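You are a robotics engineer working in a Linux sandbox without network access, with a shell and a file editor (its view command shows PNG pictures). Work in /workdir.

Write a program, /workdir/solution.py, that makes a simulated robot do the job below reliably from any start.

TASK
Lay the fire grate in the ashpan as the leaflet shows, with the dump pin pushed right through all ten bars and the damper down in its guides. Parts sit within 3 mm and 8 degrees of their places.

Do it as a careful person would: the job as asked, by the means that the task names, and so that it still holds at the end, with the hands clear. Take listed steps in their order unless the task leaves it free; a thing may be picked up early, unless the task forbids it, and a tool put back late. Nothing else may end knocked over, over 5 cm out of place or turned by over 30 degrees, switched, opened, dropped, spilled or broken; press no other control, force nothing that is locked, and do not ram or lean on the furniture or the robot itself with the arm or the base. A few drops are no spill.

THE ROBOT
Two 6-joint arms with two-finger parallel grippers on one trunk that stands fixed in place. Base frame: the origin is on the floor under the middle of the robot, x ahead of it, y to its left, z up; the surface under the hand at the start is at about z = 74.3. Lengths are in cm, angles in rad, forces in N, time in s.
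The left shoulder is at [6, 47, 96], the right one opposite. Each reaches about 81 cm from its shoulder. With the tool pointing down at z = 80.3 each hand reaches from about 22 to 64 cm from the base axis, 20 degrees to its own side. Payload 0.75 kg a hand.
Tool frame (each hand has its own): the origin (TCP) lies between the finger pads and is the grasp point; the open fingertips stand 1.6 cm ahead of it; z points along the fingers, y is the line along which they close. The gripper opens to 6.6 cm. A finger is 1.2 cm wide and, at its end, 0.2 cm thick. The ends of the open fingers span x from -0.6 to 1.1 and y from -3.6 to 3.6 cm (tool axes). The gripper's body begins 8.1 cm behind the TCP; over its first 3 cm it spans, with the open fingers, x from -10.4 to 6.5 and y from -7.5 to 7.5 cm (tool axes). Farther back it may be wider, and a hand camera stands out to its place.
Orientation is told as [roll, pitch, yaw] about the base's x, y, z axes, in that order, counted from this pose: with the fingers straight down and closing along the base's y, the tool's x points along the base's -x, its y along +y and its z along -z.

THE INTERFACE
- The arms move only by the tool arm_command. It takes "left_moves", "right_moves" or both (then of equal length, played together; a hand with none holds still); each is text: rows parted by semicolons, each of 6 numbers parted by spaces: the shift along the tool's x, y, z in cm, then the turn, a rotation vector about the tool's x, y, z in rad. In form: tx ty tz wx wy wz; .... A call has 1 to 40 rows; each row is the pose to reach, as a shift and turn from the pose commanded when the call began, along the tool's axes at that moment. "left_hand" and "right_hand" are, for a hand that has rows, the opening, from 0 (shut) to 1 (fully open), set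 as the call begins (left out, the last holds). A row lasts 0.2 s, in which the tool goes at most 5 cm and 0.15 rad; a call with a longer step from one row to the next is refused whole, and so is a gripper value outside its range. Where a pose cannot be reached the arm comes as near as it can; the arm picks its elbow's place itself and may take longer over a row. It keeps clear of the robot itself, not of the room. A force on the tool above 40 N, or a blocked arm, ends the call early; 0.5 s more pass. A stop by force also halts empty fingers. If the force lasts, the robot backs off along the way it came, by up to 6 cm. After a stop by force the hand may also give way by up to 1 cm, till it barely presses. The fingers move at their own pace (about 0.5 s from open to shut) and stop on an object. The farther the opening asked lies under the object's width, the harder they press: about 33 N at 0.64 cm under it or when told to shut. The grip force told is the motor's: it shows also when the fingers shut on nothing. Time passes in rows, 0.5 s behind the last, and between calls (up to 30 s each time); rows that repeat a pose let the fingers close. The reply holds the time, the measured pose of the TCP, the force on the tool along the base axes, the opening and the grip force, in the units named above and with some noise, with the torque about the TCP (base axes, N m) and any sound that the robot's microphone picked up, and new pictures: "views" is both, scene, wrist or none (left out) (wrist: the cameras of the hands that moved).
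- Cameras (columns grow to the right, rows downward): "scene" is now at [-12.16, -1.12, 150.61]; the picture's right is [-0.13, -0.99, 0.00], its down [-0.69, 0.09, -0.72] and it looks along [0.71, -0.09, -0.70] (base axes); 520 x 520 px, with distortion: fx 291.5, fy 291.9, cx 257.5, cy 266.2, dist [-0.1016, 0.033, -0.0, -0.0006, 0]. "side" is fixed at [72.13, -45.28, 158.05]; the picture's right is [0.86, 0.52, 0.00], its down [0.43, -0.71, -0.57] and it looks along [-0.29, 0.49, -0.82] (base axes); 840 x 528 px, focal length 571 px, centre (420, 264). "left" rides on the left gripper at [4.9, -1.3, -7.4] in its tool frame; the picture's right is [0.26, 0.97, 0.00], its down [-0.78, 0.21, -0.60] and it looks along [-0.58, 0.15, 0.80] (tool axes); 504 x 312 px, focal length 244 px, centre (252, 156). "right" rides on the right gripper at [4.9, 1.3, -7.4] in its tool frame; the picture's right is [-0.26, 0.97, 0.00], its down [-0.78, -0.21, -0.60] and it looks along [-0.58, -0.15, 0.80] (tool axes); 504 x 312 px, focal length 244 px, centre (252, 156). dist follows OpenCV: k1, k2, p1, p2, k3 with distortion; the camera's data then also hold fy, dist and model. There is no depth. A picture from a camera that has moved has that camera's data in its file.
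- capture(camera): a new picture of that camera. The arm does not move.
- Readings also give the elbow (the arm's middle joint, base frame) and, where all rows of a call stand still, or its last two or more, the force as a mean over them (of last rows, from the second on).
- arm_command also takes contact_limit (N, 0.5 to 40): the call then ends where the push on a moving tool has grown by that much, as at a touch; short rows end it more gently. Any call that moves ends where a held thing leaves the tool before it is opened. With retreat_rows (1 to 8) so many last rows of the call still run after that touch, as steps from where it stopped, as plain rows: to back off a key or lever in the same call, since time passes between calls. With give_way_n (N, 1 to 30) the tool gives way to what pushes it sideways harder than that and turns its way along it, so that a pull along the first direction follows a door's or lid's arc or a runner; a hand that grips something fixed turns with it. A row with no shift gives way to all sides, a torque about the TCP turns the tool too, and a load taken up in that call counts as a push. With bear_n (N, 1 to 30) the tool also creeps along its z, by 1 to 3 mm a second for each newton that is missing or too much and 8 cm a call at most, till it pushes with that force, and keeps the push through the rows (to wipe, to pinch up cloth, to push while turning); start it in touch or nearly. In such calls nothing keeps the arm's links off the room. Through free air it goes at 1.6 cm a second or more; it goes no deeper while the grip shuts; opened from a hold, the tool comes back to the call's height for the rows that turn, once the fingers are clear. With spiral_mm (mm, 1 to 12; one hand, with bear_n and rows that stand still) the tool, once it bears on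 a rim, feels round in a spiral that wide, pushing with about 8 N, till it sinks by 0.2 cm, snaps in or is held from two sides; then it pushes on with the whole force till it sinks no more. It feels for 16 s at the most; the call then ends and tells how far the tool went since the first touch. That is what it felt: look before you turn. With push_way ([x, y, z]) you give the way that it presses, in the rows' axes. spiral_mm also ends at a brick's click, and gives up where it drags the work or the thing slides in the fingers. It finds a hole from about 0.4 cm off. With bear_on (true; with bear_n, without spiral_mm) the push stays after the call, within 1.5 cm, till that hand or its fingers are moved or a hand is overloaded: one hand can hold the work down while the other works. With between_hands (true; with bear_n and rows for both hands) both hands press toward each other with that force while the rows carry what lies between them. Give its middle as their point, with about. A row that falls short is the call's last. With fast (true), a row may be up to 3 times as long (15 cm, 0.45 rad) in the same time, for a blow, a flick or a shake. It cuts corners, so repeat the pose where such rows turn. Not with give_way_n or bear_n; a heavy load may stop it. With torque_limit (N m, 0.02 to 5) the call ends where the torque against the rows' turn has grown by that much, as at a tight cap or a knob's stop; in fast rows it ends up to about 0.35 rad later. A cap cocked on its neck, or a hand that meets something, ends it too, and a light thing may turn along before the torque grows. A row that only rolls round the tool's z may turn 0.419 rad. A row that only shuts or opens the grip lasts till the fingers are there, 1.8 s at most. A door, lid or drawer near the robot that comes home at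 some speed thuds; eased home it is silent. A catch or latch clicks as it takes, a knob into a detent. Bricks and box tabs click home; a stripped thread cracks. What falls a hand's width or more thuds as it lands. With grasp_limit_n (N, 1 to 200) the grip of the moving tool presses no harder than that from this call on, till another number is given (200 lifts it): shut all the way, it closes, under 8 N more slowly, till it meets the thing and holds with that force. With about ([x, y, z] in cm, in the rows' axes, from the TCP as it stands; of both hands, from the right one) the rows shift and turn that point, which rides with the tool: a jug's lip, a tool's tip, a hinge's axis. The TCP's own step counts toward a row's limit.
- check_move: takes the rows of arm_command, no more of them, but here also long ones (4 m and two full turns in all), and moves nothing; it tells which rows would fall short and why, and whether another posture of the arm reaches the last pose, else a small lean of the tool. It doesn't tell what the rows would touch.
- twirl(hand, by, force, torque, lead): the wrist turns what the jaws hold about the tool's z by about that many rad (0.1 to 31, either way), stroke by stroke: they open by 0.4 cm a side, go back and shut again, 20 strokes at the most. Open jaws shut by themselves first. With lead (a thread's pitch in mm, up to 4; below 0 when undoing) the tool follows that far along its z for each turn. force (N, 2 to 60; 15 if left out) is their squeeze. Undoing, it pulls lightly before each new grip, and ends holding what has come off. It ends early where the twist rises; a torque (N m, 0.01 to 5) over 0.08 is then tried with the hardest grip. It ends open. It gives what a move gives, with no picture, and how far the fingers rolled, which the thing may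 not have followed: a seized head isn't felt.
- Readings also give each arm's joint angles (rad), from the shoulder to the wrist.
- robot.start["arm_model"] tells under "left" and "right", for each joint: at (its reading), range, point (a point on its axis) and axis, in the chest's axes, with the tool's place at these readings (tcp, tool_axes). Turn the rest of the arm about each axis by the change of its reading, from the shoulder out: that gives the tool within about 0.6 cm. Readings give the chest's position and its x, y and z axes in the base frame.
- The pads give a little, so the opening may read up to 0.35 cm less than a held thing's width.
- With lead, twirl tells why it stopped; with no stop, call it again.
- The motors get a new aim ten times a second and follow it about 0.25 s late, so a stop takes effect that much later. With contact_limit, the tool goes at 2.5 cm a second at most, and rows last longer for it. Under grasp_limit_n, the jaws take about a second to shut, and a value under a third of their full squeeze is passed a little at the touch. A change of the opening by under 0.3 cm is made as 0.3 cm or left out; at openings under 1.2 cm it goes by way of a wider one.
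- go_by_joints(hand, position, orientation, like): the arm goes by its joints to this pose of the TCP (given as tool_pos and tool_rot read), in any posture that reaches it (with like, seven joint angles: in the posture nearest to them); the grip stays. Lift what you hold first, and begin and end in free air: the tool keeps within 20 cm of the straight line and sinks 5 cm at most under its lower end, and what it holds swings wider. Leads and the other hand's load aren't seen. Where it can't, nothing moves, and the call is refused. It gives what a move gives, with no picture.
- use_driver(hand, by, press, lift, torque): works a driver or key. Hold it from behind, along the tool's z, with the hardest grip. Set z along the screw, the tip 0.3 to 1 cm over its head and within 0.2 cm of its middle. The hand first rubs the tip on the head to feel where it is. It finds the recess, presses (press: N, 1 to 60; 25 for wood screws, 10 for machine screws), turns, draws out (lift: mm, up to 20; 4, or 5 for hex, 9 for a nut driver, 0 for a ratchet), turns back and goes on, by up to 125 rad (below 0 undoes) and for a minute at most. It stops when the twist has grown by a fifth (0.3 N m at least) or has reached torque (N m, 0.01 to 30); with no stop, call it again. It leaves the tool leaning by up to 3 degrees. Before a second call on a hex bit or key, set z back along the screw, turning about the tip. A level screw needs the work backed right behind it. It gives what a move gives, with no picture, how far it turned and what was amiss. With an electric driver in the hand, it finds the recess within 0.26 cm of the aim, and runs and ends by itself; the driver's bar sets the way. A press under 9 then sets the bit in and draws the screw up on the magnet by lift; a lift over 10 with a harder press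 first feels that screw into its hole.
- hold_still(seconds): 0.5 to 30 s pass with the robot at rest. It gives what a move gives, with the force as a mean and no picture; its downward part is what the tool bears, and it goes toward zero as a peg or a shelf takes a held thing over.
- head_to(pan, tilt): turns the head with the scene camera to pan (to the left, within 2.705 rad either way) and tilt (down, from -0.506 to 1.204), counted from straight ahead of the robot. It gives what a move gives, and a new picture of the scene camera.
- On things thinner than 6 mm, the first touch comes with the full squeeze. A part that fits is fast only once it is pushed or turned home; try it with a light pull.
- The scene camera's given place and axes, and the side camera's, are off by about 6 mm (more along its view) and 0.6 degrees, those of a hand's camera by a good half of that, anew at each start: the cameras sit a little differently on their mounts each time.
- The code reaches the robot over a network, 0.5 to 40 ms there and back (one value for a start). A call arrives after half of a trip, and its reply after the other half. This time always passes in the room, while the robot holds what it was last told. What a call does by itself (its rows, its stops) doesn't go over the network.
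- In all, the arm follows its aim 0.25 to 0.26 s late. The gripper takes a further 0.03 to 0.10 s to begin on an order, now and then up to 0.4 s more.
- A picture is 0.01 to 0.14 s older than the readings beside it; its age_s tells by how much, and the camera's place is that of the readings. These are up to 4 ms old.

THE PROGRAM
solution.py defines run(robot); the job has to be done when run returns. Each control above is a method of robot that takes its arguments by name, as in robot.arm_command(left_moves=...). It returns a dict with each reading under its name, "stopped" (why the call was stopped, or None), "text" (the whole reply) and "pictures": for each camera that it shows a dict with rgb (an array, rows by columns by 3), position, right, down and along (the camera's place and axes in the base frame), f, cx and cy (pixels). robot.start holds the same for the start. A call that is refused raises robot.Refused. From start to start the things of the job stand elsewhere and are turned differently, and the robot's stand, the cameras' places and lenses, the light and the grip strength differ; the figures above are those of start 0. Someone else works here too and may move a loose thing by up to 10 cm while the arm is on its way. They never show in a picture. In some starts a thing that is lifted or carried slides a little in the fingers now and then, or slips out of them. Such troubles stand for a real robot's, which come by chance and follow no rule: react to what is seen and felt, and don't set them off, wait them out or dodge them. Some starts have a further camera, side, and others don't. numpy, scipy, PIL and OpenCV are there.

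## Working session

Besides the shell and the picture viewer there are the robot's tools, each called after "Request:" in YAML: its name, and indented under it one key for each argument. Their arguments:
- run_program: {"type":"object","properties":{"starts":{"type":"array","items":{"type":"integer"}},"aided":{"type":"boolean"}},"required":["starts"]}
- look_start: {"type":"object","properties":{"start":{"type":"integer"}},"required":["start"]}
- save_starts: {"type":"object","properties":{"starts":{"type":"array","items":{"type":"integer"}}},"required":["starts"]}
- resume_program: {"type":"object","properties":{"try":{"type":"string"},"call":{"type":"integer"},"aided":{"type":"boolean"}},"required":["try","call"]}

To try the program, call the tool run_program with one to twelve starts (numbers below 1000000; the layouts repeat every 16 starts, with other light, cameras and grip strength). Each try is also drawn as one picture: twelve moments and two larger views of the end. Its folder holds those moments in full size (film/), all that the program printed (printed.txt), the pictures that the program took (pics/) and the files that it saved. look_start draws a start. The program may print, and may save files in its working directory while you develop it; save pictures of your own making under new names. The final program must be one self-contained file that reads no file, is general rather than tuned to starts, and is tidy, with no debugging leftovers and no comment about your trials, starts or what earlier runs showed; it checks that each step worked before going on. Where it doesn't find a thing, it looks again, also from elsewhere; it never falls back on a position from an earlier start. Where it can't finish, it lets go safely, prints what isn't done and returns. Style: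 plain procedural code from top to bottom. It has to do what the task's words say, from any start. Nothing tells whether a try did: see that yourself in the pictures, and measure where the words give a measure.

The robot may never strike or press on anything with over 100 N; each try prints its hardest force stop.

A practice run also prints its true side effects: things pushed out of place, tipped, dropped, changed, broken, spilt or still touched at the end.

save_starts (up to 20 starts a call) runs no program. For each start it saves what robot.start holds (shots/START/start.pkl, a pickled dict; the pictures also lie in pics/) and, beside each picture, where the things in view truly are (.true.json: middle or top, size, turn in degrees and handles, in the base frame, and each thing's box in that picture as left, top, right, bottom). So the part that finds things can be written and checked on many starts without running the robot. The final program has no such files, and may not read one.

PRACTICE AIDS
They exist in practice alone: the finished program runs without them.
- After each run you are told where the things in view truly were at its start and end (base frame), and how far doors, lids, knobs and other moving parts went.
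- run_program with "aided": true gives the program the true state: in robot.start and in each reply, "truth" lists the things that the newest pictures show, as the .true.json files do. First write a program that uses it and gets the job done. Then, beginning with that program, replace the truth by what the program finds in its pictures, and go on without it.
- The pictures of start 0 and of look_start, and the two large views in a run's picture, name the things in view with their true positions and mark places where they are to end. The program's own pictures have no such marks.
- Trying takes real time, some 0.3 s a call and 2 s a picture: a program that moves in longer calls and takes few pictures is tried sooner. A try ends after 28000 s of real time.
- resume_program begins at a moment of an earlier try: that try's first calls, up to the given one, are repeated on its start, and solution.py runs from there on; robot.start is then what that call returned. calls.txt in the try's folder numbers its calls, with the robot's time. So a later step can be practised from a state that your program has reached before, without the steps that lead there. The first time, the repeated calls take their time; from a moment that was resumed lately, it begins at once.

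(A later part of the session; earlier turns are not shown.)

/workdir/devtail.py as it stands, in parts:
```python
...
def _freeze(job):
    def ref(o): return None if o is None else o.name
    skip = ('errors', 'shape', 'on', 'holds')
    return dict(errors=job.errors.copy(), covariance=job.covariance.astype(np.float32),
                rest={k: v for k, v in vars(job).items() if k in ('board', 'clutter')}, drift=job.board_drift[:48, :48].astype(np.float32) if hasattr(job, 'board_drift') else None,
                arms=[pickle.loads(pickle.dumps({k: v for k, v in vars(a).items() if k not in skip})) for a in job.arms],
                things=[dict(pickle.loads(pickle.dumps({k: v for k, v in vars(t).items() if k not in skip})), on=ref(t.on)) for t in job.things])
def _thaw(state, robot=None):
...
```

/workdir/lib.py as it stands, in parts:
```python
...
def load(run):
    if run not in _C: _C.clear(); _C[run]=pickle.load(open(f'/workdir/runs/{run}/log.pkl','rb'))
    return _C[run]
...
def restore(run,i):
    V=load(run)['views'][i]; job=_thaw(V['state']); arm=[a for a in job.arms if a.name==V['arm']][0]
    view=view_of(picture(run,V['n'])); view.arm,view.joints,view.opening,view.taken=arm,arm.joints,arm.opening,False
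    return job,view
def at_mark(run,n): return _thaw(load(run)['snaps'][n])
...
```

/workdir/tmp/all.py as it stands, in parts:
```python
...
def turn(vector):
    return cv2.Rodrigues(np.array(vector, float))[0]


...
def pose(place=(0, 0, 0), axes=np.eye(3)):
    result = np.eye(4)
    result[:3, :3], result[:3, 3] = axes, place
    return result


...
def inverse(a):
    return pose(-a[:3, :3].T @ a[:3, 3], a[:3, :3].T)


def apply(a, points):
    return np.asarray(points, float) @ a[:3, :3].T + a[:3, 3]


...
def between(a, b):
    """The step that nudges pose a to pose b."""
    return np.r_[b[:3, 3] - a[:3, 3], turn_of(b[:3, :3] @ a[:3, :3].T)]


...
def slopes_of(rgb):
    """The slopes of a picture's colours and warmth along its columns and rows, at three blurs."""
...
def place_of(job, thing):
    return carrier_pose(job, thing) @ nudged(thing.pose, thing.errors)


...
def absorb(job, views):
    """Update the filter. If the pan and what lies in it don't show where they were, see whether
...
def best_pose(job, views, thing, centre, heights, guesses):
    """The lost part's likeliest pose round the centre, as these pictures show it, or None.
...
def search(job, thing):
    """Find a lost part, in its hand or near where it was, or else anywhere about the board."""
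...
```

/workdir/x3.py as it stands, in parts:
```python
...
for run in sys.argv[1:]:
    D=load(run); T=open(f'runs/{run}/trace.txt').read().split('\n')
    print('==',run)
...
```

View /workdir/tmp/m.png

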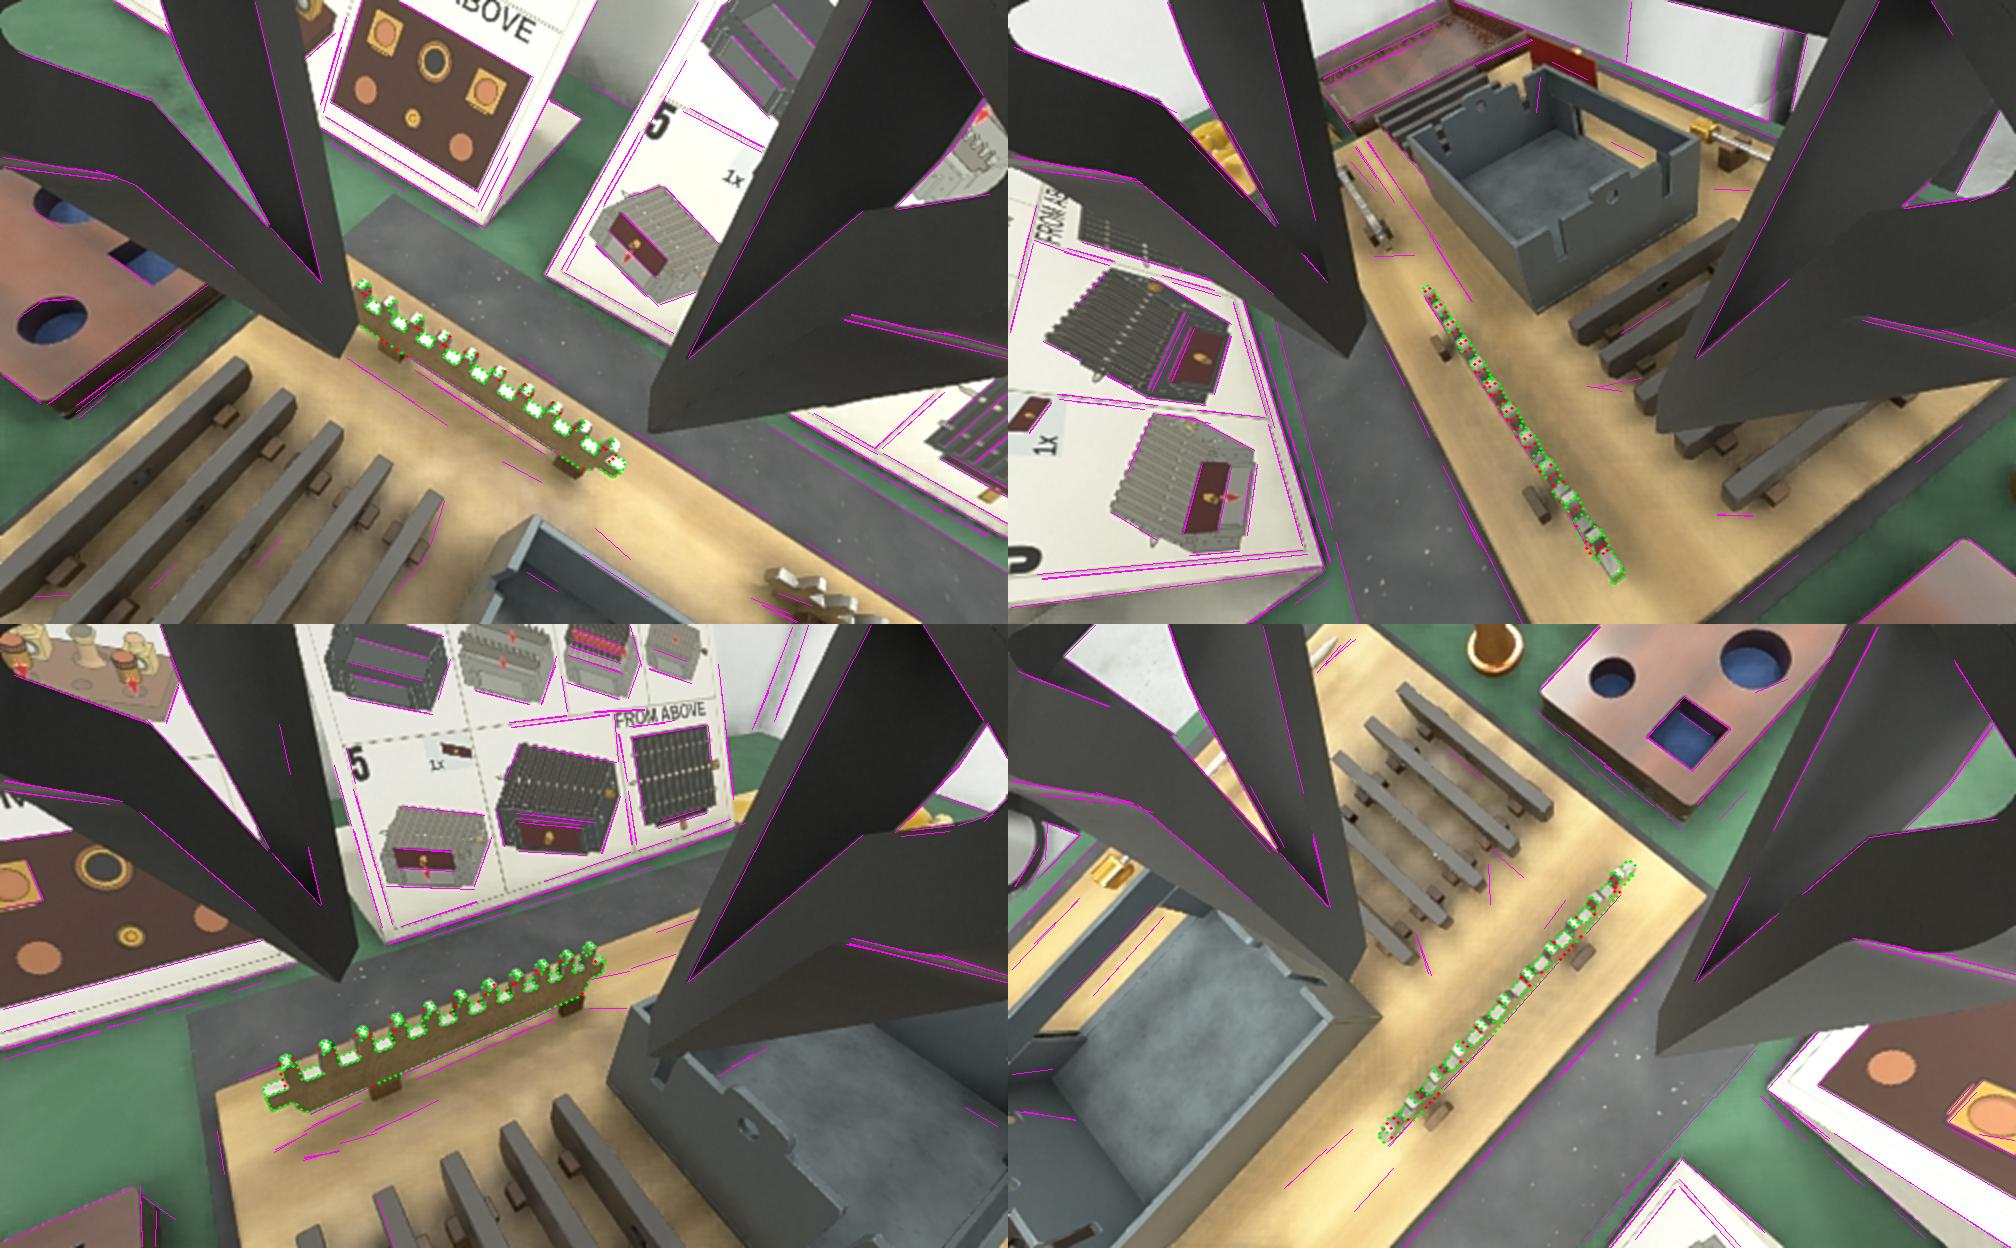

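```bash
cd /workdir; ls runs | tr '\n' ' '; echo; for d in runs/*; do if [ -f $d/printed.txt ]; then n=$(grep -cE "False|search|set down" $d/printed.txt); if [ $n -gt 0 ]; then echo "== $d"; grep -E "False|search|set down|STRESS" $d/printed.txt | cut -c1-130 | head -8; fi; fi; done | tail -230
```

```text
003_start13 004_start13 005_start0 005_start1 005_start11 005_start14 005_start2 005_start29 005_start3 005_start4 005_start6 005_start7 005_start8 005_start9 006_start13 007_start10 007_start13 007_start5 008_start13 009_start13 010_start13 011_start10 011_start13 012_start10 012_start13 013_start10 013_start13 014_start10 014_start13 015_start13 016_start13 017_start13 018_start0 018_start1 018_start2 018_start4 019_start1 019_start2 020_start1 020_start2 020_start4 020_start6 021_start3 022_start14 022_start2 022_start3 022_start4 022_start8 022_start9 023_start32 023_start35 023_start37 023_start39 023_start42 023_start43 023_start44 023_start47 024_start43 025_start4 026_start0 026_start1 026_start13 026_start6 
== runs/008_start13
bar 3 False
== runs/011_start10
bar 12 False 2.199489352857458 [ 2.234 -7.485 -3.609 -0.006  2.976  0.033]
== runs/011_start13
bar 4 False 1.9744008016834638 [-0.     0.    -0.     0.    -0.     3.142]
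== runs/012_start10
bar 3 False 1.8 [ -0.054 -11.986  -4.584  -0.003   0.001  -0.001]
== runs/012_start13
bar 3 False 1.9 [ -0.02  -11.983  -4.596  -0.002   0.003   0.   ]
== runs/013_start10
bar 4 False 1.5 [ 0.222  2.49  -3.934  0.002  3.126 -0.023]
== runs/013_start13
bar 4 False 1.9 [ 1.188  2.49  -3.837  0.     2.962 -0.   ]
== runs/014_start10
bar 8 False 5.6 [-0.435 -0.855 -3.725 -0.006 -2.756 -0.015]
== runs/014_start13
pin 13 False 0.3 [-9.273 -0.241 -1.1    1.966 -1.87  -0.088]
== runs/015_start13
pin 13 False 0.3 [-9.234 -0.225 -1.221  1.968 -1.876 -0.079]
== runs/016_start13
damper 14 False 0.3 [ 5.944  0.005 -0.598 -0.003 -2.933 -0.   ]
== runs/018_start0
search damper 14 False [-11.55  -15.      2.2     0.     -0.035   0.   ] [(0, 0, np.float64(-0.03)), (0, 0, np.float64(-0.03)), (0
search damper 14 False [-11.55  -15.      2.2     0.     -0.035   0.   ] [(0, 0, np.float64(-0.03)), (0, 0, np.float64(-0.03)), (0
bearer 1 False 2.2 rr 
search bearer 1 False [-4.041 -0.057  5.323  0.345 -0.002  0.002] [(0, 72, np.float64(1.0)), (0, 76, 1.0), (0, 116, np.float64(1.0
search damper 14 False [-11.55  -15.      2.2     0.     -0.035   0.   ] [(0, 0, np.float64(-0.03)), (0, 0, np.float64(-0.03)), (0
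set down bearer 1
search bearer 1 False [-3.916 -0.083  5.307  0.346 -0.003 -0.003] [(0, 52, 1.0), (0, 113, 1.0), (0, 140, np.float64(1.0)), (0, 120
search damper 14 False [-11.55  -15.      2.2     0.     -0.035   0.   ] [(0, 0, np.float64(-0.03)), (0, 0, np.float64(-0.03)), (0
== runs/018_start1
search damper 14 False [-11.55  -15.      2.2     0.     -0.035   0.   ] [(0, 0, np.float64(-0.03)), (0, 0, np.float64(-0.03)), (0
search damper 14 False [-11.55  -15.      2.2     0.     -0.035   0.   ] [(0, 0, np.float64(-0.03)), (0, 0, np.float64(-0.03)), (0
bearer 2 False 2.0 ll 
search bearer 2 False [-3.914  0.731 10.158 -0.357  0.025  0.007] [(0, 4, 1.0), (0, 8, 1.0), (0, 24, 1.0), (0, 116, 1.0)]
search damper 14 False [-11.55  -15.      2.2     0.     -0.035   0.   ] [(0, 0, np.float64(-0.03)), (0, 0, np.float64(-0.03)), (0
search bearer 2 False [-9.302 14.898  2.5   -0.003  0.02   0.007] [(0, 0, np.float64(0.57)), (0, 253, np.float64(1.0)), (0, 202, n
search damper 14 False [-11.55  -15.      2.2     0.     -0.035   0.   ] [(0, 0, np.float64(-0.03)), (0, 0, np.float64(-0.03)), (0
search bearer 2 False [-9.302 14.898  2.5   -0.003  0.02   0.007] [(0, 0, np.float64(0.57)), (0, 216, np.float64(1.0)), (0, 238, n
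== runs/018_start2
search damper 14 False [-11.55  -15.      2.2     0.     -0.035   0.   ] [(0, 0, np.float64(-0.03)), (0, 0, np.float64(-0.03)), (0
search damper 14 False [-11.55  -15.      2.2     0.     -0.035   0.   ] [(0, 0, np.float64(-0.03)), (0, 0, np.float64(-0.03)), (0
search damper 14 False [-11.55  -15.      2.2     0.     -0.035   0.   ] [(0, 0, np.float64(-0.03)), (0, 0, np.float64(-0.03)), (0
search damper 14 False [-11.55  -15.      2.2     0.     -0.035   0.   ] [(0, 0, np.float64(-0.03)), (0, 0, np.float64(-0.03)), (0
bar 4 False 1.7 rr 
search bar 4 False [ -0.276 -15.667   4.265   0.002   0.012   0.002] [(0, 0, np.float64(1.0)), (0, 0, np.float64(0.0)), (0, 0, np.
search damper 14 False [-11.55  -15.      2.2     0.     -0.035   0.   ] [(0, 0, np.float64(-0.03)), (0, 0, np.float64(-0.03)), (0
search bar 4 False [ -0.276 -15.667   4.265   0.002   0.012   0.002] [(0, 0, np.float64(1.0)), (0, 0, np.float64(0.0)), (0, 0, np.
== runs/018_start4
search damper 14 False [-11.55  -15.      2.2     0.     -0.035   0.   ] [(0, 0, np.float64(-0.03)), (0, 0, np.float64(-0.03)), (0
search damper 14 False [-11.55  -15.      2.2     0.     -0.035   0.   ] [(0, 0, np.float64(-0.03)), (0, 0, np.float64(-0.03)), (0
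bearer 1 False 6.6 rr 
search damper 14 False [-11.55  -15.      2.2     0.     -0.035   0.   ] [(0, 0, np.float64(-0.03)), (0, 0, np.float64(-0.03)), (0
bearer 1 False 0.8 rr 
search damper 14 False [-11.55  -15.      2.2     0.     -0.035   0.   ] [(4, 100, np.float64(0.72)), (0, 92, np.float64(0.86)), (
set down bearer 1
search damper 14 False [-11.55  -15.      2.2     0.     -0.035   0.   ] [(0, 0, np.float64(-0.03)), (0, 0, np.float64(-0.03)), (0
== runs/019_start1
search damper 14 True [-16.157 -11.336   0.858  -0.575  -0.023  -3.038] [(240, 1006, -0.06), (214, 1001, -0.02), (160, 953, -0.57)
pin 13 False 0.5 rr [ 0.2  -0.28 -0.1 ]
pin 13 False 0.4 rr [-0.08 -0.82  0.2 ]
pin 13 False 0.4 rr [-0.01 -1.16  0.18]
pin 13 False 0.4 rr [-0.03 -1.48  0.18]
pin 13 False 0.4 rr [ 0.21 -0.53  0.39]
pin 13 False 0.4 rr [-0.01 -1.01  0.18]
pin 13 False 0.4 rr [-0.08 -0.84  0.22]
== runs/019_start2
search damper 14 True [-18.979 -14.434   0.792   0.453  -2.185   1.346] [(276, 647, 0.09), (275, 647, 0.09), (211, 647, 0.44), (21
bar 11 False 2.3 ll 
search bar 11 True [-0.126 21.46   1.157 -0.011  0.002  0.004] [(215, 672, -0.06), (214, 672, -0.06), (214, 672, -0.06), (214, 672
pin 13 False 0.5 rr [ 0.24 -0.2  -0.01]
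pin 13 False 0.4 rr [ 0.09 -0.51  0.24]
pin 13 False 0.4 rr [-0.07 -0.97  0.26]
pin 13 False 0.4 rr [ 0.11 -1.05  0.28]
pin 13 False 0.4 rr [ 0.06 -0.49  0.23]
== runs/020_start1
search damper 14 True [-16.134 -11.331   0.898  -0.607  -0.028  -3.035] [(223, 997, -0.03), (207, 1008, -0.03), (162, 950, -0.57),
bar 8 False 3.7 ll 
search bar 8 True [ 0.004 12.795  1.171  0.005  0.041  3.139] [(224, 773, -0.05), (218, 773, -0.05), (218, 770, -0.05), (217, 770,
== runs/020_start2
search damper 14 True [-18.982 -14.435   0.779   0.455  -2.188   1.346] [(279, 651, 0.09), (279, 651, 0.09), (210, 652, 0.43), (21
bearer 2 False 3.2 ll 
search bearer 2 True [12.578 13.532  1.882 -0.001 -0.024  0.002] [(367, 1609, -0.1), (367, 1610, -0.1), (0, 287, -1.0), (0, 292, -
bar 8 False 5.3 ll 
search bar 8 True [ 0.008 12.758  1.131  0.008  0.049  3.136] [(171, 649, -0.11), (170, 648, -0.1), (170, 648, -0.1), (170, 648, -
bar 9 False 4.3 ll 
search bar 9 True [ 0.004 15.668  1.172 -0.03   0.004 -0.003] [(185, 698, -0.06), (184, 693, -0.06), (183, 691, -0.06), (183, 693,
bar 10 False 4.2 ll 
== runs/020_start4
search damper 14 True [-18.286  -7.905   0.548  -0.061  -1.279  -0.412] [(377, 818, -0.06), (377, 818, -0.06), (304, 807, -0.41), 
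bar 10 False 3.7 ll 
damper 14 False 11.1 rl 
search damper 14 True [-7.829 -2.155  1.746 -0.256 -0.94  -0.476] [(285, 876, -0.15), (281, 879, -0.15), (198, 837, -0.59), (197, 
damper 14 False 4.8 ll 
set down damper 14
damper 14 False 2.3 ll 
search damper 14 True [-9.483 -0.205 10.945 -0.617  1.106  0.397] [(247, 651, -0.07), (247, 651, -0.07), (225, 631, 0.42), (225, 6
== runs/020_start6
search damper 14 True [-16.194 -10.59    1.31   -0.776  -0.471  -2.549] [(395, 957, -0.05), (394, 958, -0.05), (280, 938, -0.6), (
damper 14 False 9.5 lr [ 0.28 -1.16  1.45]
== runs/022_start14
search bar 3 True [ -2.821 -11.222   1.199  -0.002  -0.015  -3.106] [(328, 844, -0.01), (327, 842, -0.01), (26, 682, -0.58), (7, 5
pin 13 False 0.4 rr [ 0. -0.  0.]
search pin 13 True [  0.095 -15.394   4.815   0.362   0.02    0.181] [(161, 496, 0.15), (158, 507, 0.16), (154, 503, 0.15), (152, 
== runs/022_start2
search damper 14 True [-18.976 -14.436   0.776   0.45   -2.183   1.347] [(295, 650, 0.09), (295, 650, 0.09), (233, 653, 0.42), (23
bar 3 False 1.4 rr 
search bar 3 True [ -0.185 -12.79    1.177   0.006   0.002  -0.014] [(297, 733, -0.03), (297, 733, -0.04), (296, 732, -0.04), (296
== runs/022_start3
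search bar 12 True [-2.68  28.381 -0.761 -1.825  0.003 -0.006] [(65, 347, -0.01), (64, 347, -0.02), (57, 335, -0.08), (44, 332, -0
search damper 14 True [-13.905  -9.931   2.174   0.285  -0.064   2.586] [(327, 956, -0.07), (325, 956, -0.06), (256, 945, -0.24), 
search bar 12 True [-13.292  29.789  -1.117   0.008  -2.229  -2.213] [(58, 239, -0.04), (58, 239, -0.04), (58, 239, -0.04), (58, 2
bar 12 False 14.3 lr 
bar 12 False 14.6 lr 
bar 12 False 14.7 lr 
bar 12 False 16.7 lr 
bar 12 False 16.8 lr 
== runs/022_start4
search damper 14 True [-18.284  -7.922   0.56   -0.059  -1.28   -0.413] [(396, 823, -0.05), (396, 823, -0.05), (323, 811, -0.4), (
== runs/022_start8
search bar 7 True [  6.793 -26.221   1.177  -0.001   0.004   0.147] [(222, 633, -0.04), (222, 633, -0.05), (221, 632, -0.04), (218
== runs/022_start9
search damper 14 True [-16.674 -11.623   0.805  -0.369  -1.156  -0.527] [(321, 854, -0.18), (319, 854, -0.18), (276, 856, -0.23), 
== runs/023_start32
search damper 14 True [-13.874 -10.28    2.195   0.281  -0.09    2.466] [(325, 914, -0.01), (307, 877, -0.03), (241, 913, -0.28), 
bearer 2 False 2.3 ll 
search bearer 2 True [12.57  13.655  1.91  -0.007  0.002  3.139] [(532, 1643, -0.06), (530, 1642, -0.06), (2, 1285, -0.07), (2, 12
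bearer 2 False 2.1 ll 
search bearer 2 True [15.481 13.768  0.301 -0.002  1.516  0.001] [(517, 1584, -0.11), (517, 1585, -0.11), (517, 1585, -0.11), (516
search bearer 2 True [15.481 13.761  0.304  0.     1.513  0.003] [(563, 1661, -0.12), (563, 1662, -0.12), (563, 1662, -0.12), (560
search bearer 2 True [15.481 13.766  0.302 -2.159  0.    -2.278] [(559, 1662, -0.12), (559, 1656, -0.11), (559, 1662, -0.12), (557
search bearer 2 True [15.479 13.761  0.293  0.     1.517  0.004] [(558, 1672, -0.13), (557, 1670, -0.13), (557, 1672, -0.13), (554
== runs/023_start35
search bar 12 True [-2.683 28.386 -0.785 -1.832  0.001 -0.007] [(82, 312, -0.06), (82, 312, -0.06), (77, 335, -0.01), (72, 330, 0.
search damper 14 True [-13.92   -9.916   2.182   0.288  -0.073   2.587] [(422, 967, -0.02), (421, 964, -0.03), (336, 938, -0.23), 
search bar 12 True [-15.439  29.302  -0.949   0.097  -2.274  -2.075] [(196, 810, -0.02), (191, 825, -0.02), (191, 828, -0.02), (18
== runs/023_start37
search damper 14 True [-14.214 -12.478   2.128  -0.395  -0.029  -2.995] [(279, 933, -0.05), (271, 939, -0.03), (247, 926, -0.06), 
== runs/023_start39
search damper 14 True [-14.202  -7.785   1.575   1.017  -0.292   2.404] [(349, 690, -0.07), (348, 689, -0.07), (242, 684, -0.57), 
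== runs/023_start43
search damper 14 True [-15.858  -7.401   0.832   0.117  -1.196   0.177] [(449, 958, -0.12), (448, 959, -0.12), (329, 931, -0.59), 
damper 14 False 12.3 rl 
search damper 14 True [-15.839  -6.846   0.826   0.015  -1.2     0.028] [(464, 1036, -0.13), (463, 1037, -0.13), (342, 1091, -0.13
damper 14 False 12.6 rl 
search damper 14 True [-15.839  -6.729   0.833   0.01   -1.198   0.022] [(477, 1040, -0.13), (476, 1040, -0.13), (352, 1093, -0.13
damper 14 False 12.9 rl 
search damper 14 True [-15.835  -6.229   0.826   0.008  -1.198   0.017] [(477, 1038, -0.13), (476, 1038, -0.13), (351, 1094, -0.13
damper 14 False 12.9 rl 
== runs/023_start44
search damper 14 True [-13.22   -8.525   1.591  -1.16   -0.095  -2.762] [(381, 660, -0.07), (381, 660, -0.07), (268, 667, -0.59), 
search damper 14 True [-12.176  -8.651   1.585   1.115  -0.157   2.65 ] [(411, 742, -0.07), (411, 742, -0.07), (285, 738, -0.58), 
== runs/023_start47
search damper 14 True [-11.424  -7.685   2.226  -0.005  -0.033  -0.042] [(298, 951, -0.04), (298, 947, -0.05), (212, 918, -0.05), 
== runs/026_start0
search damper 14 True [-13.852 -10.278   2.166   0.278  -0.087   2.464] [(251, 852, -0.05), (243, 832, -0.07), (183, 852, -0.27), 
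STRESS bearer 1 lay/lift/glide [ 12.536 -13.515   5.852]
bearer 1 False 2.6 rr 
search bearer 1 True [ 12.495 -13.57    1.88    0.005   0.001  -3.14 ] [(459, 1701, -0.02), (456, 1702, -0.02), (0, 348, 1.0), (0,
STRESS bar 5 carry/travel/go_to [-0.687 -4.876 13.967]
bar 5 False 2.3 rr 
search bar 5 True [ 0.294 -4.951  7.181  0.022  0.    -0.04 ] [(285, 844, -0.01), (285, 844, -0.01), (285, 844, -0.01), (284, 844,
STRESS pin 13 lay/lift/glide [-12.666  13.565   4.787]
== runs/026_start1
search damper 14 True [-16.153 -11.342   0.856  -0.563  -0.021  -3.04 ] [(284, 1010, -0.07), (259, 1005, -0.02), (195, 955, -0.58)
STRESS bearer 1 lay/lift/glide [ 12.589 -13.365   5.4  ]
bearer 1 False 2.4 rr 
search bearer 1 True [ 12.516 -13.469   1.895  -0.008  -0.001  -3.138] [(506, 1722, -0.01), (494, 1692, -0.01), (4, 1319, -0.09), 
STRESS bar 4 lay/lift/glide [ -0.169 -15.669   4.618]
bar 4 False 2.3 rr 
search bar 4 True [ -0.213 -14.861   1.177   0.01   -2.216  -2.214] [(282, 823, -0.05), (281, 822, -0.05), (281, 822, -0.05), (279
STRESS bar 5 lay/lift/glide [ -0.03  -18.569   4.684]
== runs/026_start13
bearer 2 False 2.9 ll 
search bearer 2 False [12.292 13.581 10.818  0.004  0.006 -0.004] [(0, 130, 1.0), (0, 187, 1.0), (0, 128, 1.0), (0, 218, 1.0)]
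STRESS bearer 2 carry/travel/go_to [11.982 13.594 12.871]
set down bearer 2
search bearer 2 False [11.982 13.594 12.871 -0.    -0.003 -0.022] [(0, 8, 1.0), (0, 489, -1.19), (0, 511, -1.19), (0, 522, -0.99)]
STRESS bearer 1 lay/lift/glide [ 12.758 -13.581   6.203]
bearer 1 False 2.3 rr 
search bearer 1 True [ 12.583 -13.666   1.86   -0.011   0.004   3.14 ] [(425, 1478, -0.07), (425, 1479, -0.07), (0, 614, 1.0), (0,
== runs/026_start6
search damper 14 True [-16.183 -10.599   1.302  -0.777  -0.472  -2.549] [(435, 972, -0.05), (430, 974, -0.05), (310, 951, -0.6), (
STRESS bearer 2 lay/lift/glide [12.767 13.364  5.571]
bearer 2 False 3.2 ll 
search bearer 2 True [10.266 13.542  0.995 -0.001 -1.922  0.002] [(546, 1743, 0.04), (545, 1743, 0.04), (545, 1743, 0.04), (545, 1
set down bearer 2
search bearer 2 True [ 9.592 15.08   0.295 -0.001 -1.592 -0.001] [(535, 1243, -0.05), (535, 1242, -0.05), (534, 1242, -0.05), (534
STRESS bar 4 lay/lift/glide [ -0.223 -15.707   3.753]
bar 4 False 1.8 rr 
```

```bash
cd /workdir; du -sh runs; df -h . | tail -1; ls runs/*/log.pkl | tr '\n' ' '; echo; grep -c "MARK search" runs/0{19,20,21,22,23,24,25,26}*/trace.txt; cat w4.py | head -40
```

```text
4.8G	runs
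/dev/vda        252G  6.8G   75G   9% /
runs/003_start13/log.pkl runs/004_start13/log.pkl runs/005_start0/log.pkl runs/005_start1/log.pkl runs/005_start11/log.pkl runs/005_start14/log.pkl runs/005_start2/log.pkl runs/005_start29/log.pkl runs/005_start3/log.pkl runs/005_start4/log.pkl runs/005_start6/log.pkl runs/005_start7/log.pkl runs/005_start8/log.pkl runs/005_start9/log.pkl runs/006_start13/log.pkl runs/007_start10/log.pkl runs/007_start13/log.pkl runs/007_start5/log.pkl runs/008_start13/log.pkl runs/009_start13/log.pkl runs/010_start13/log.pkl runs/011_start10/log.pkl runs/011_start13/log.pkl runs/012_start10/log.pkl runs/012_start13/log.pkl runs/013_start10/log.pkl runs/013_start13/log.pkl runs/014_start10/log.pkl runs/014_start13/log.pkl runs/015_start13/log.pkl runs/016_start13/log.pkl runs/017_start13/log.pkl runs/018_start0/log.pkl runs/018_start1/log.pkl runs/018_start2/log.pkl runs/018_start4/log.pkl runs/019_start1/log.pkl runs/019_start2/log.pkl runs/020_start1/log.pkl runs/020_start2/log.pkl runs/020_start4/log.pkl runs/020_start6/log.pkl runs/022_start14/log.pkl runs/022_start2/log.pkl runs/022_start3/log.pkl runs/022_start4/log.pkl runs/022_start8/log.pkl runs/022_start9/log.pkl runs/023_start32/log.pkl runs/023_start35/log.pkl runs/023_start37/log.pkl runs/023_start39/log.pkl runs/023_start42/log.pkl runs/023_start43/log.pkl runs/023_start44/log.pkl runs/023_start47/log.pkl runs/024_start43/log.pkl runs/025_start4/log.pkl runs/026_start0/log.pkl runs/026_start1/log.pkl runs/026_start13/log.pkl runs/026_start6/log.pkl 
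runs/019_start1/trace.txt:1
runs/019_start2/trace.txt:2
runs/020_start1/trace.txt:2
runs/020_start2/trace.txt:7
runs/020_start4/trace.txt:5
runs/020_start6/trace.txt:1
runs/022_start14/trace.txt:2
runs/022_start2/trace.txt:2
runs/022_start3/trace.txt:3
runs/022_start4/trace.txt:1
runs/022_start8/trace.txt:1
runs/022_start9/trace.txt:1
runs/023_start32/trace.txt:7
runs/023_start35/trace.txt:3
runs/023_start37/trace.txt:1
runs/023_start39/trace.txt:1
runs/023_start42/trace.txt:0
runs/023_start43/trace.txt:13
runs/023_start44/trace.txt:2
runs/023_start47/trace.txt:1
runs/024_start43/trace.txt:0
runs/025_start4/trace.txt:0
runs/026_start0/trace.txt:4
runs/026_start1/trace.txt:10
runs/026_start13/trace.txt:6
runs/026_start6/trace.txt:9
from lib import *
for run in ('022_start14','022_start4','022_start2'):
    D=load(run); i=[k for k,V in enumerate(D['views']) if V['state']['things'][13]['on']=='right' and V['arm']=='left'][0]
    job,view=restore(run,i); arm,w=job.arms; thing=job.things[13]
    print(run,'camera was',camera_pose(w,w.joints)[:3,3])
    seat=SEATS['pin'][0]; now=place_of(job,thing)
    tools=[pose(Y*s)@tool_pose(arm) for s in (0,11,22)]
    around = obstacles(job) + [body for tool in tools for body in laden_bodies(job, arm, joints_for(arm, tool))]
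    for target,wish in (((0,-13,6),(0.8,-0.25,-0.55)),((0,-11,6),(0.8,-0.3,-0.4)),((0,-11,6),(0.9,-0.1,-0.4)),((0,-11,6),(-0.6,-0.4,-0.7))):
        for d in (27,32,38):
            post=vantage(job,w,np.array(target,float),wish,d,around,3.5)
            if post is not None: print('   ',wish,d,(post@w.mount)[:3,3],strain(w,post)); break
        else: print('   ',wish,None)grep: runs/021*/trace.txt: No such file or directory
```

```bash
cd /workdir; mkdir -p tmp/cases; cat > y4.py <<'E'
exec(open('lib.py').read())
import re,os
runs=[r for r in sorted(os.listdir('runs')) if r[:3] in('019','020','022','023','026') and os.path.exists(f'runs/{r}/log.pkl')]
seen=[]
for run in runs:
    L=open(f'runs/{run}/trace.txt').read().split('\n'); P=[l for l in open(f'runs/{run}/printed.txt') if l.startswith('search')]
    marks=[i for i,l in enumerate(L) if 'MARK search' in l]
    for k,(i,p) in enumerate(zip(marks,P)):
        ids=[]
        for l in L[i+1:]:
            if 'MARK' in l: break
            m=re.search(r'views_round LOOK \d+ #(\d+)',l)
            if m: ids.append(int(m.group(1)))
        n=int(L[i].split()[0]); num=int(p.split()[2]); ok=p.split()[3]=='True'
        truth=np.array(p[p.index('[')+1:p.index(']')].split(),float)
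        if run=='026_start13' and num==2:
            if k>1: continue
            ok=True; truth=np.array([12.028,15.075,3.113,-0.002,-0.012,0.004]) if k else None
        if not ok: print('skip failed',run,n,p[:60]); continue
        if truth is not None and any(r==run and u==num and np.linalg.norm(t[:3]-truth[:3])<0.7 for r,u,t in seen): continue
        if truth is not None: seen.append((run,num,truth))
        first=ids[:max(min(4,len(ids)-3),2)] if len(ids)<=7 and run!='026_start13' else ids[:4]
        if truth is None: first=ids[:3]
        try:
            last=place_of(at_mark(run,n),at_mark(run,n).things[num])
            views=[]
            for j in first:
                job,v=restore(run,j); absorb(job,[v]); views.append(dict(id=j,png=cv2.imencode('.png',v.rgb)[1],focal=v.focal,centre=v.centre,size=v.size,camera=v.camera,robot=v.robot))
        except Exception as e:
            print('ERR',run,n,repr(e)); continue
        pickle.dump(dict(run=run,n=n,num=num,truth=truth,last=last,views=views,state=_freeze(job),all=len(ids)),open(f'tmp/cases/{run}_{n}.pkl','wb'))
        print(run,n,job.things[num].name,len(ids),first,truth,job.things[num].on and job.things[num].on.name,flush=True)
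E
time python y4.py
```

```text
019_start1 26 damper 14 7 [30, 31, 32, 33] [-16.157 -11.336   0.858  -0.575  -0.023  -3.038] None
019_start2 26 damper 14 7 [30, 31, 32, 33] [-18.979 -14.434   0.792   0.453  -2.185   1.346] None
019_start2 321 bar 11 7 [151, 152, 153, 154] [-0.126 21.46   1.157 -0.011  0.002  0.004] None
020_start1 26 damper 14 7 [30, 31, 32, 33] [-16.134 -11.331   0.898  -0.607  -0.028  -3.035] None
020_start1 234 bar 8 7 [116, 117, 118, 119] [ 0.004 12.795  1.171  0.005  0.041  3.139] None
020_start2 26 damper 14 7 [30, 31, 32, 33] [-18.982 -14.435   0.779   0.455  -2.188   1.346] None
020_start2 85 bearer 2 7 [50, 51, 52, 53] [12.578 13.532  1.882 -0.001 -0.024  0.002] None
020_start2 260 bar 8 7 [126, 127, 128, 129] [ 0.008 12.758  1.131  0.008  0.049  3.136] None
020_start2 283 bar 9 7 [136, 137, 138, 139] [ 0.004 15.668  1.172 -0.03   0.004 -0.003] None
020_start2 330 bar 10 7 [158, 159, 160, 161] [ 0.01  18.587  1.167 -0.014  0.004 -0.002] None
020_start2 552 damper 14 7 [255, 256, 257, 258] [-8.669 -2.554  0.508  0.291  1.479 -0.265] None
020_start4 26 damper 14 7 [30, 31, 32, 33] [-18.286  -7.905   0.548  -0.061  -1.279  -0.412] None
020_start4 572 damper 14 7 [249, 250, 251, 252] [-7.829 -2.155  1.746 -0.256 -0.94  -0.476] None
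020_start4 616 damper 14 5 [262, 263] [-9.483 -0.205 10.945 -0.617  1.106  0.397] left
020_start4 638 damper 14 7 [267, 268, 269, 270] [ 0.007 15.075  0.93   1.221  1.205 -1.219] None
020_start6 26 damper 14 7 [30, 31, 32, 33] [-16.194 -10.59    1.31   -0.776  -0.471  -2.549] None
022_start14 26 bar 3 7 [30, 31, 32, 33] [ -2.821 -11.222   1.199  -0.002  -0.015  -3.106] None
ERR 022_start14 404 AttributeError("'types.SimpleNamespace' object has no attribute 'joints'")
022_start2 26 damper 14 7 [30, 31, 32, 33] [-18.976 -14.436   0.776   0.45   -2.183   1.347] None
022_start2 126 bar 3 7 [67, 68, 69, 70] [ -0.185 -12.79    1.177   0.006   0.002  -0.014] None
022_start3 26 bar 12 4 [30, 31] [-2.68  28.381 -0.761 -1.825  0.003 -0.006] None
022_start3 36 damper 14 7 [34, 35, 36, 37] [-13.905  -9.931   2.174   0.285  -0.064   2.586] None
022_start3 378 bar 12 4 [169, 170] [-13.292  29.789  -1.117   0.008  -2.229  -2.213] None
022_start4 26 damper 14 7 [30, 31, 32, 33] [-18.284  -7.922   0.56   -0.059  -1.28   -0.413] None
022_start8 26 bar 7 7 [30, 31, 32, 33] [  6.793 -26.221   1.177  -0.001   0.004   0.147] None
022_start9 26 damper 14 7 [30, 31, 32, 33] [-16.674 -11.623   0.805  -0.369  -1.156  -0.527] None
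023_start32 26 damper 14 7 [30, 31, 32, 33] [-13.874 -10.28    2.195   0.281  -0.09    2.466] None
023_start32 56 bearer 2 7 [39, 40, 41, 42] [12.57  13.655  1.91  -0.007  0.002  3.139] None
023_start32 116 bearer 2 7 [60, 61, 62, 63] [15.481 13.768  0.301 -0.002  1.516  0.001] None
023_start35 26 bar 12 4 [30, 31] [-2.683 28.386 -0.785 -1.832  0.001 -0.007] None
023_start35 36 damper 14 7 [34, 35, 36, 37] [-13.92   -9.916   2.182   0.288  -0.073   2.587] None
023_start35 336 bar 12 7 [165, 166, 167, 168] [-15.439  29.302  -0.949   0.097  -2.274  -2.075] None
023_start37 26 damper 14 7 [30, 31, 32, 33] [-14.214 -12.478   2.128  -0.395  -0.029  -2.995] None
023_start39 26 damper 14 7 [30, 31, 32, 33] [-14.202  -7.785   1.575   1.017  -0.292   2.404] None
023_start43 26 damper 14 7 [30, 31, 32, 33] [-15.858  -7.401   0.832   0.117  -1.196   0.177] None
023_start43 456 damper 14 7 [222, 223, 224, 225] [-15.835  -6.229   0.826   0.008  -1.198   0.017] None
023_start43 610 damper 14 7 [276, 277, 278, 279] [-15.837  -5.454   0.823  -0.033  -1.197  -0.041] None
023_start43 706 damper 14 7 [308, 309, 310, 311] [-0.579  5.208  8.367 -0.618 -0.736 -1.292] None
023_start44 26 damper 14 7 [30, 31, 32, 33] [-13.22   -8.525   1.591  -1.16   -0.095  -2.762] None
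023_start44 453 damper 14 7 [207, 208, 209, 210] [-12.176  -8.651   1.585   1.115  -0.157   2.65 ] None
023_start47 26 damper 14 7 [30, 31, 32, 33] [-11.424  -7.685   2.226  -0.005  -0.033  -0.042] None
026_start0 26 damper 14 7 [30, 31, 32, 33] [-13.852 -10.278   2.166   0.278  -0.087   2.464] None
026_start0 77 bearer 1 7 [50, 51, 52, 53] [ 12.495 -13.57    1.88    0.005   0.001  -3.14 ] None
026_start0 178 bar 5 7 [93, 94, 95, 96] [ 0.294 -4.951  7.181  0.022  0.    -0.04 ] None
026_start0 408 pin 13 7 [191, 192, 193, 194] [-12.508  13.395   1.837   0.008  -1.29    0.004] None
026_start1 26 damper 14 7 [30, 31, 32, 33] [-16.153 -11.342   0.856  -0.563  -0.021  -3.04 ] None
026_start1 60 bearer 1 7 [39, 40, 41, 42] [ 12.516 -13.469   1.895  -0.008  -0.001  -3.138] None
026_start1 180 bar 4 7 [81, 82, 83, 84] [ -0.213 -14.861   1.177   0.01   -2.216  -2.214] None
026_start1 208 bar 5 7 [90, 91, 92, 93] [ -0.224 -18.626   1.167   0.002   0.002  -0.003] None
026_start1 241 bar 6 7 [100, 101, 102, 103] [ 0.004 -2.316  5.801  0.014 -0.     0.006] None
skip failed 026_start1 321 search bar 8 False [-8.048  4.371 21.565  0.593 -0.389 -2.11
026_start1 420 bar 9 7 [168, 169, 170, 171] [ 0.003 15.621  1.173 -0.022  0.001 -0.002] None
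skip failed 026_start1 604 search bar 8 False [-8.048  4.371 21.565  0.593 -0.389 -2.11
skip failed 026_start1 686 search bar 8 False [-8.048  4.371 21.565  0.593 -0.389 -2.11
skip failed 026_start1 768 search bar 8 False [-8.048  4.371 21.565  0.593 -0.389 -2.11
026_start13 35 bearer 2 3 [34, 35, 36] None left
026_start13 46 bearer 2 28 [37, 38, 39, 40] [12.028 15.075  3.113 -0.002 -0.012  0.004] None
026_start13 127 bearer 1 7 [67, 68, 69, 70] [ 12.583 -13.666   1.86   -0.011   0.004   3.14 ] None
026_start6 26 damper 14 7 [30, 31, 32, 33] [-16.183 -10.599   1.302  -0.777  -0.472  -2.549] None
026_start6 86 bearer 2 7 [50, 51, 52, 53] [10.266 13.542  0.995 -0.001 -1.922  0.002] None
026_start6 115 bearer 2 7 [60, 61, 62, 63] [ 9.592 15.08   0.295 -0.001 -1.592 -0.001] None
026_start6 220 bar 4 7 [97, 98, 99, 100] [ -0.153 -15.786   1.167  -0.007  -0.004  -3.141] None
026_start6 248 bar 5 7 [106, 107, 108, 109] [ -0.214 -18.662   1.182   0.      0.002   0.001] None
026_start6 327 bar 5 7 [137, 138, 139, 140] [ -0.517 -17.75    1.185   0.016   2.212   2.223] None
026_start6 454 bar 10 7 [185, 186, 187, 188] [ 0.138 17.724  1.203 -0.011 -2.181  2.251] None
026_start6 549 bar 10 7 [223, 224, 225, 226] [-10.3     3.471   0.38    1.144  -1.222  -1.269] None
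026_start6 625 bar 10 4 [250, 251] [-9.187 15.691  0.37  -1.211 -1.128  1.172] None
real	1m1.407s
user	1m53.936s
sys	0m1.572s
```

```bash
cd /workdir; cat > y5.py <<'E'
# dev: proposal-stage regression over tmp/cases
exec(open('lib.py').read())
import os
from multiprocessing import Pool
cv2.setNumThreads(1)
if os.environ.get('PATCH'): exec(open(os.environ['PATCH']).read())
def case(name):
    C=pickle.load(open('tmp/cases/'+name,'rb')); job=_thaw(C['state']); views=[]
    for v in C['views']:
        rgb=cv2.imdecode(v['png'],1); views.append(Record(rgb=rgb,slopes=slopes_of(rgb),**v))
    return C,job,job.things[C['num']],views
def err(thing,a,b):
    A=apply(a,thing.shape.dots[::3]); inv=apply(inverse(b),A)
    d=(thing.shape.planes[...,:3]@inv.T+thing.shape.planes[...,3:]).max(1).min(0)
    return d.max()
def one(name):
    C,job,thing,views=case(name); held=thing.on in job.arms
    T=pose(C['truth'][:3],turn(C['truth'][3:])) if C['truth'] is not None else None
    centre=C['last'][:3,3] if held else C['last'][:3,3]*(1,1,0)+2*Z
    heights=centre[2]+np.array([-8,8]) if held else (-2,10)
    out=[]; t0=time.process_time(); good=0
    for sub in ([views]+([views[:3],views[1:]] if len(views)==4 else [])):
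        fit=best_pose(job,sub,thing,centre,heights,[C['last']] if held else [])
        e=err(thing,fit.place,T) if fit and T is not None else None
        good+=e is not None and e<0.5
        out.append('none     ' if not fit else '%4d %4s'%(fit.score,'%.1f'%e if e is not None else between(np.eye(4),fit.place)))
    return '%-24s %-9s %s | %s  %.1fs'%(name,thing.name,'H' if held else ' ',' | '.join(out),(time.process_time()-t0)/len(out)),thing.kind,good,len(out)
if __name__=='__main__':
    names=sorted(os.listdir('tmp/cases'))
    if len(sys.argv)>1:
        def kind(n): C=pickle.load(open('tmp/cases/'+n,'rb')); return C['state']['things'][C['num']]['kind']
        names=[n for n in names if any(a in n or a==kind(n) for a in sys.argv[1:])]
    tot={}
    with Pool(2) as p:
        for line,k,g,n in p.imap(one,names):
            if g<n or len(names)<14: print(line,flush=True)
            tot[k]=tot.get(k,0)+np.array([g,n])
    print(tot)
E
export OMP_NUM_THREADS=1 OPENBLAS_NUM_THREADS=1; time python y5.py
```

```text
020_start2_85.pkl        bearer 2    |   10 14.1 | none      |   15 14.6  3.9s
022_start14_26.pkl       bar 3       |   50  1.1 |  100  0.1 |   61  0.1  3.9s
022_start3_378.pkl       bar 12      |   17 13.2  2.5s
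022_start8_26.pkl        bar 7       |   96  0.0 |   85  0.0 |   62  5.6  4.5s
023_start32_56.pkl       bearer 2    | none      | none      | none       4.0s
023_start35_336.pkl      bar 12      |   86  0.1 |   70  0.1 |   13 12.6  4.8s
023_start37_26.pkl       damper 14   |  154  0.1 |  101  1.2 |  142  0.0  4.4s
026_start0_77.pkl        bearer 1    | none      | none      | none       4.1s
026_start13_127.pkl      bearer 1    |   37 13.5 |   28 13.3 | none       4.3s
026_start13_35.pkl       bearer 2  H | none       5.2s
026_start13_46.pkl       bearer 2    |   20 14.5 |   13 15.3 |   26 14.7  4.1s
026_start1_60.pkl        bearer 1    | none      | none      | none       4.2s
{'damper': array([81, 82]), 'bar': array([57, 61]), 'bearer': array([ 9, 28]), 'pin': array([3, 3])}
real	6m26.616s
user	12m32.614s
sys	0m0.503s
```

```bash
cd /workdir; cp -r src tmp/src_026; ls tmp | head -50
```

```text
a.png
a.py
all.py
b.png
ba.pkl
c.png
cases
drop0.txt
drops0.pkl
e1.py
e2.py
e46.txt
e56.txt
edges.npy
err.pkl
f0_14.png
f11_14.png
f14_3.png
f1_14.png
f29_1.png
f29_13.png
f29_5.png
f2_14.png
f3_12.png
f3_14.png
f46.txt
f4_14.png
f56.txt
f6_14.png
f7_14.png
f8_14.png
f8_7.png
f9_14.png
found.pkl
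g46.txt
g56.txt
m.png
m0.png
m1.png
m2.png
m3.png
moves.pkl
r1.py
replayed.py
src_018
src_019
src_020
src_023
src_026
src_a
```

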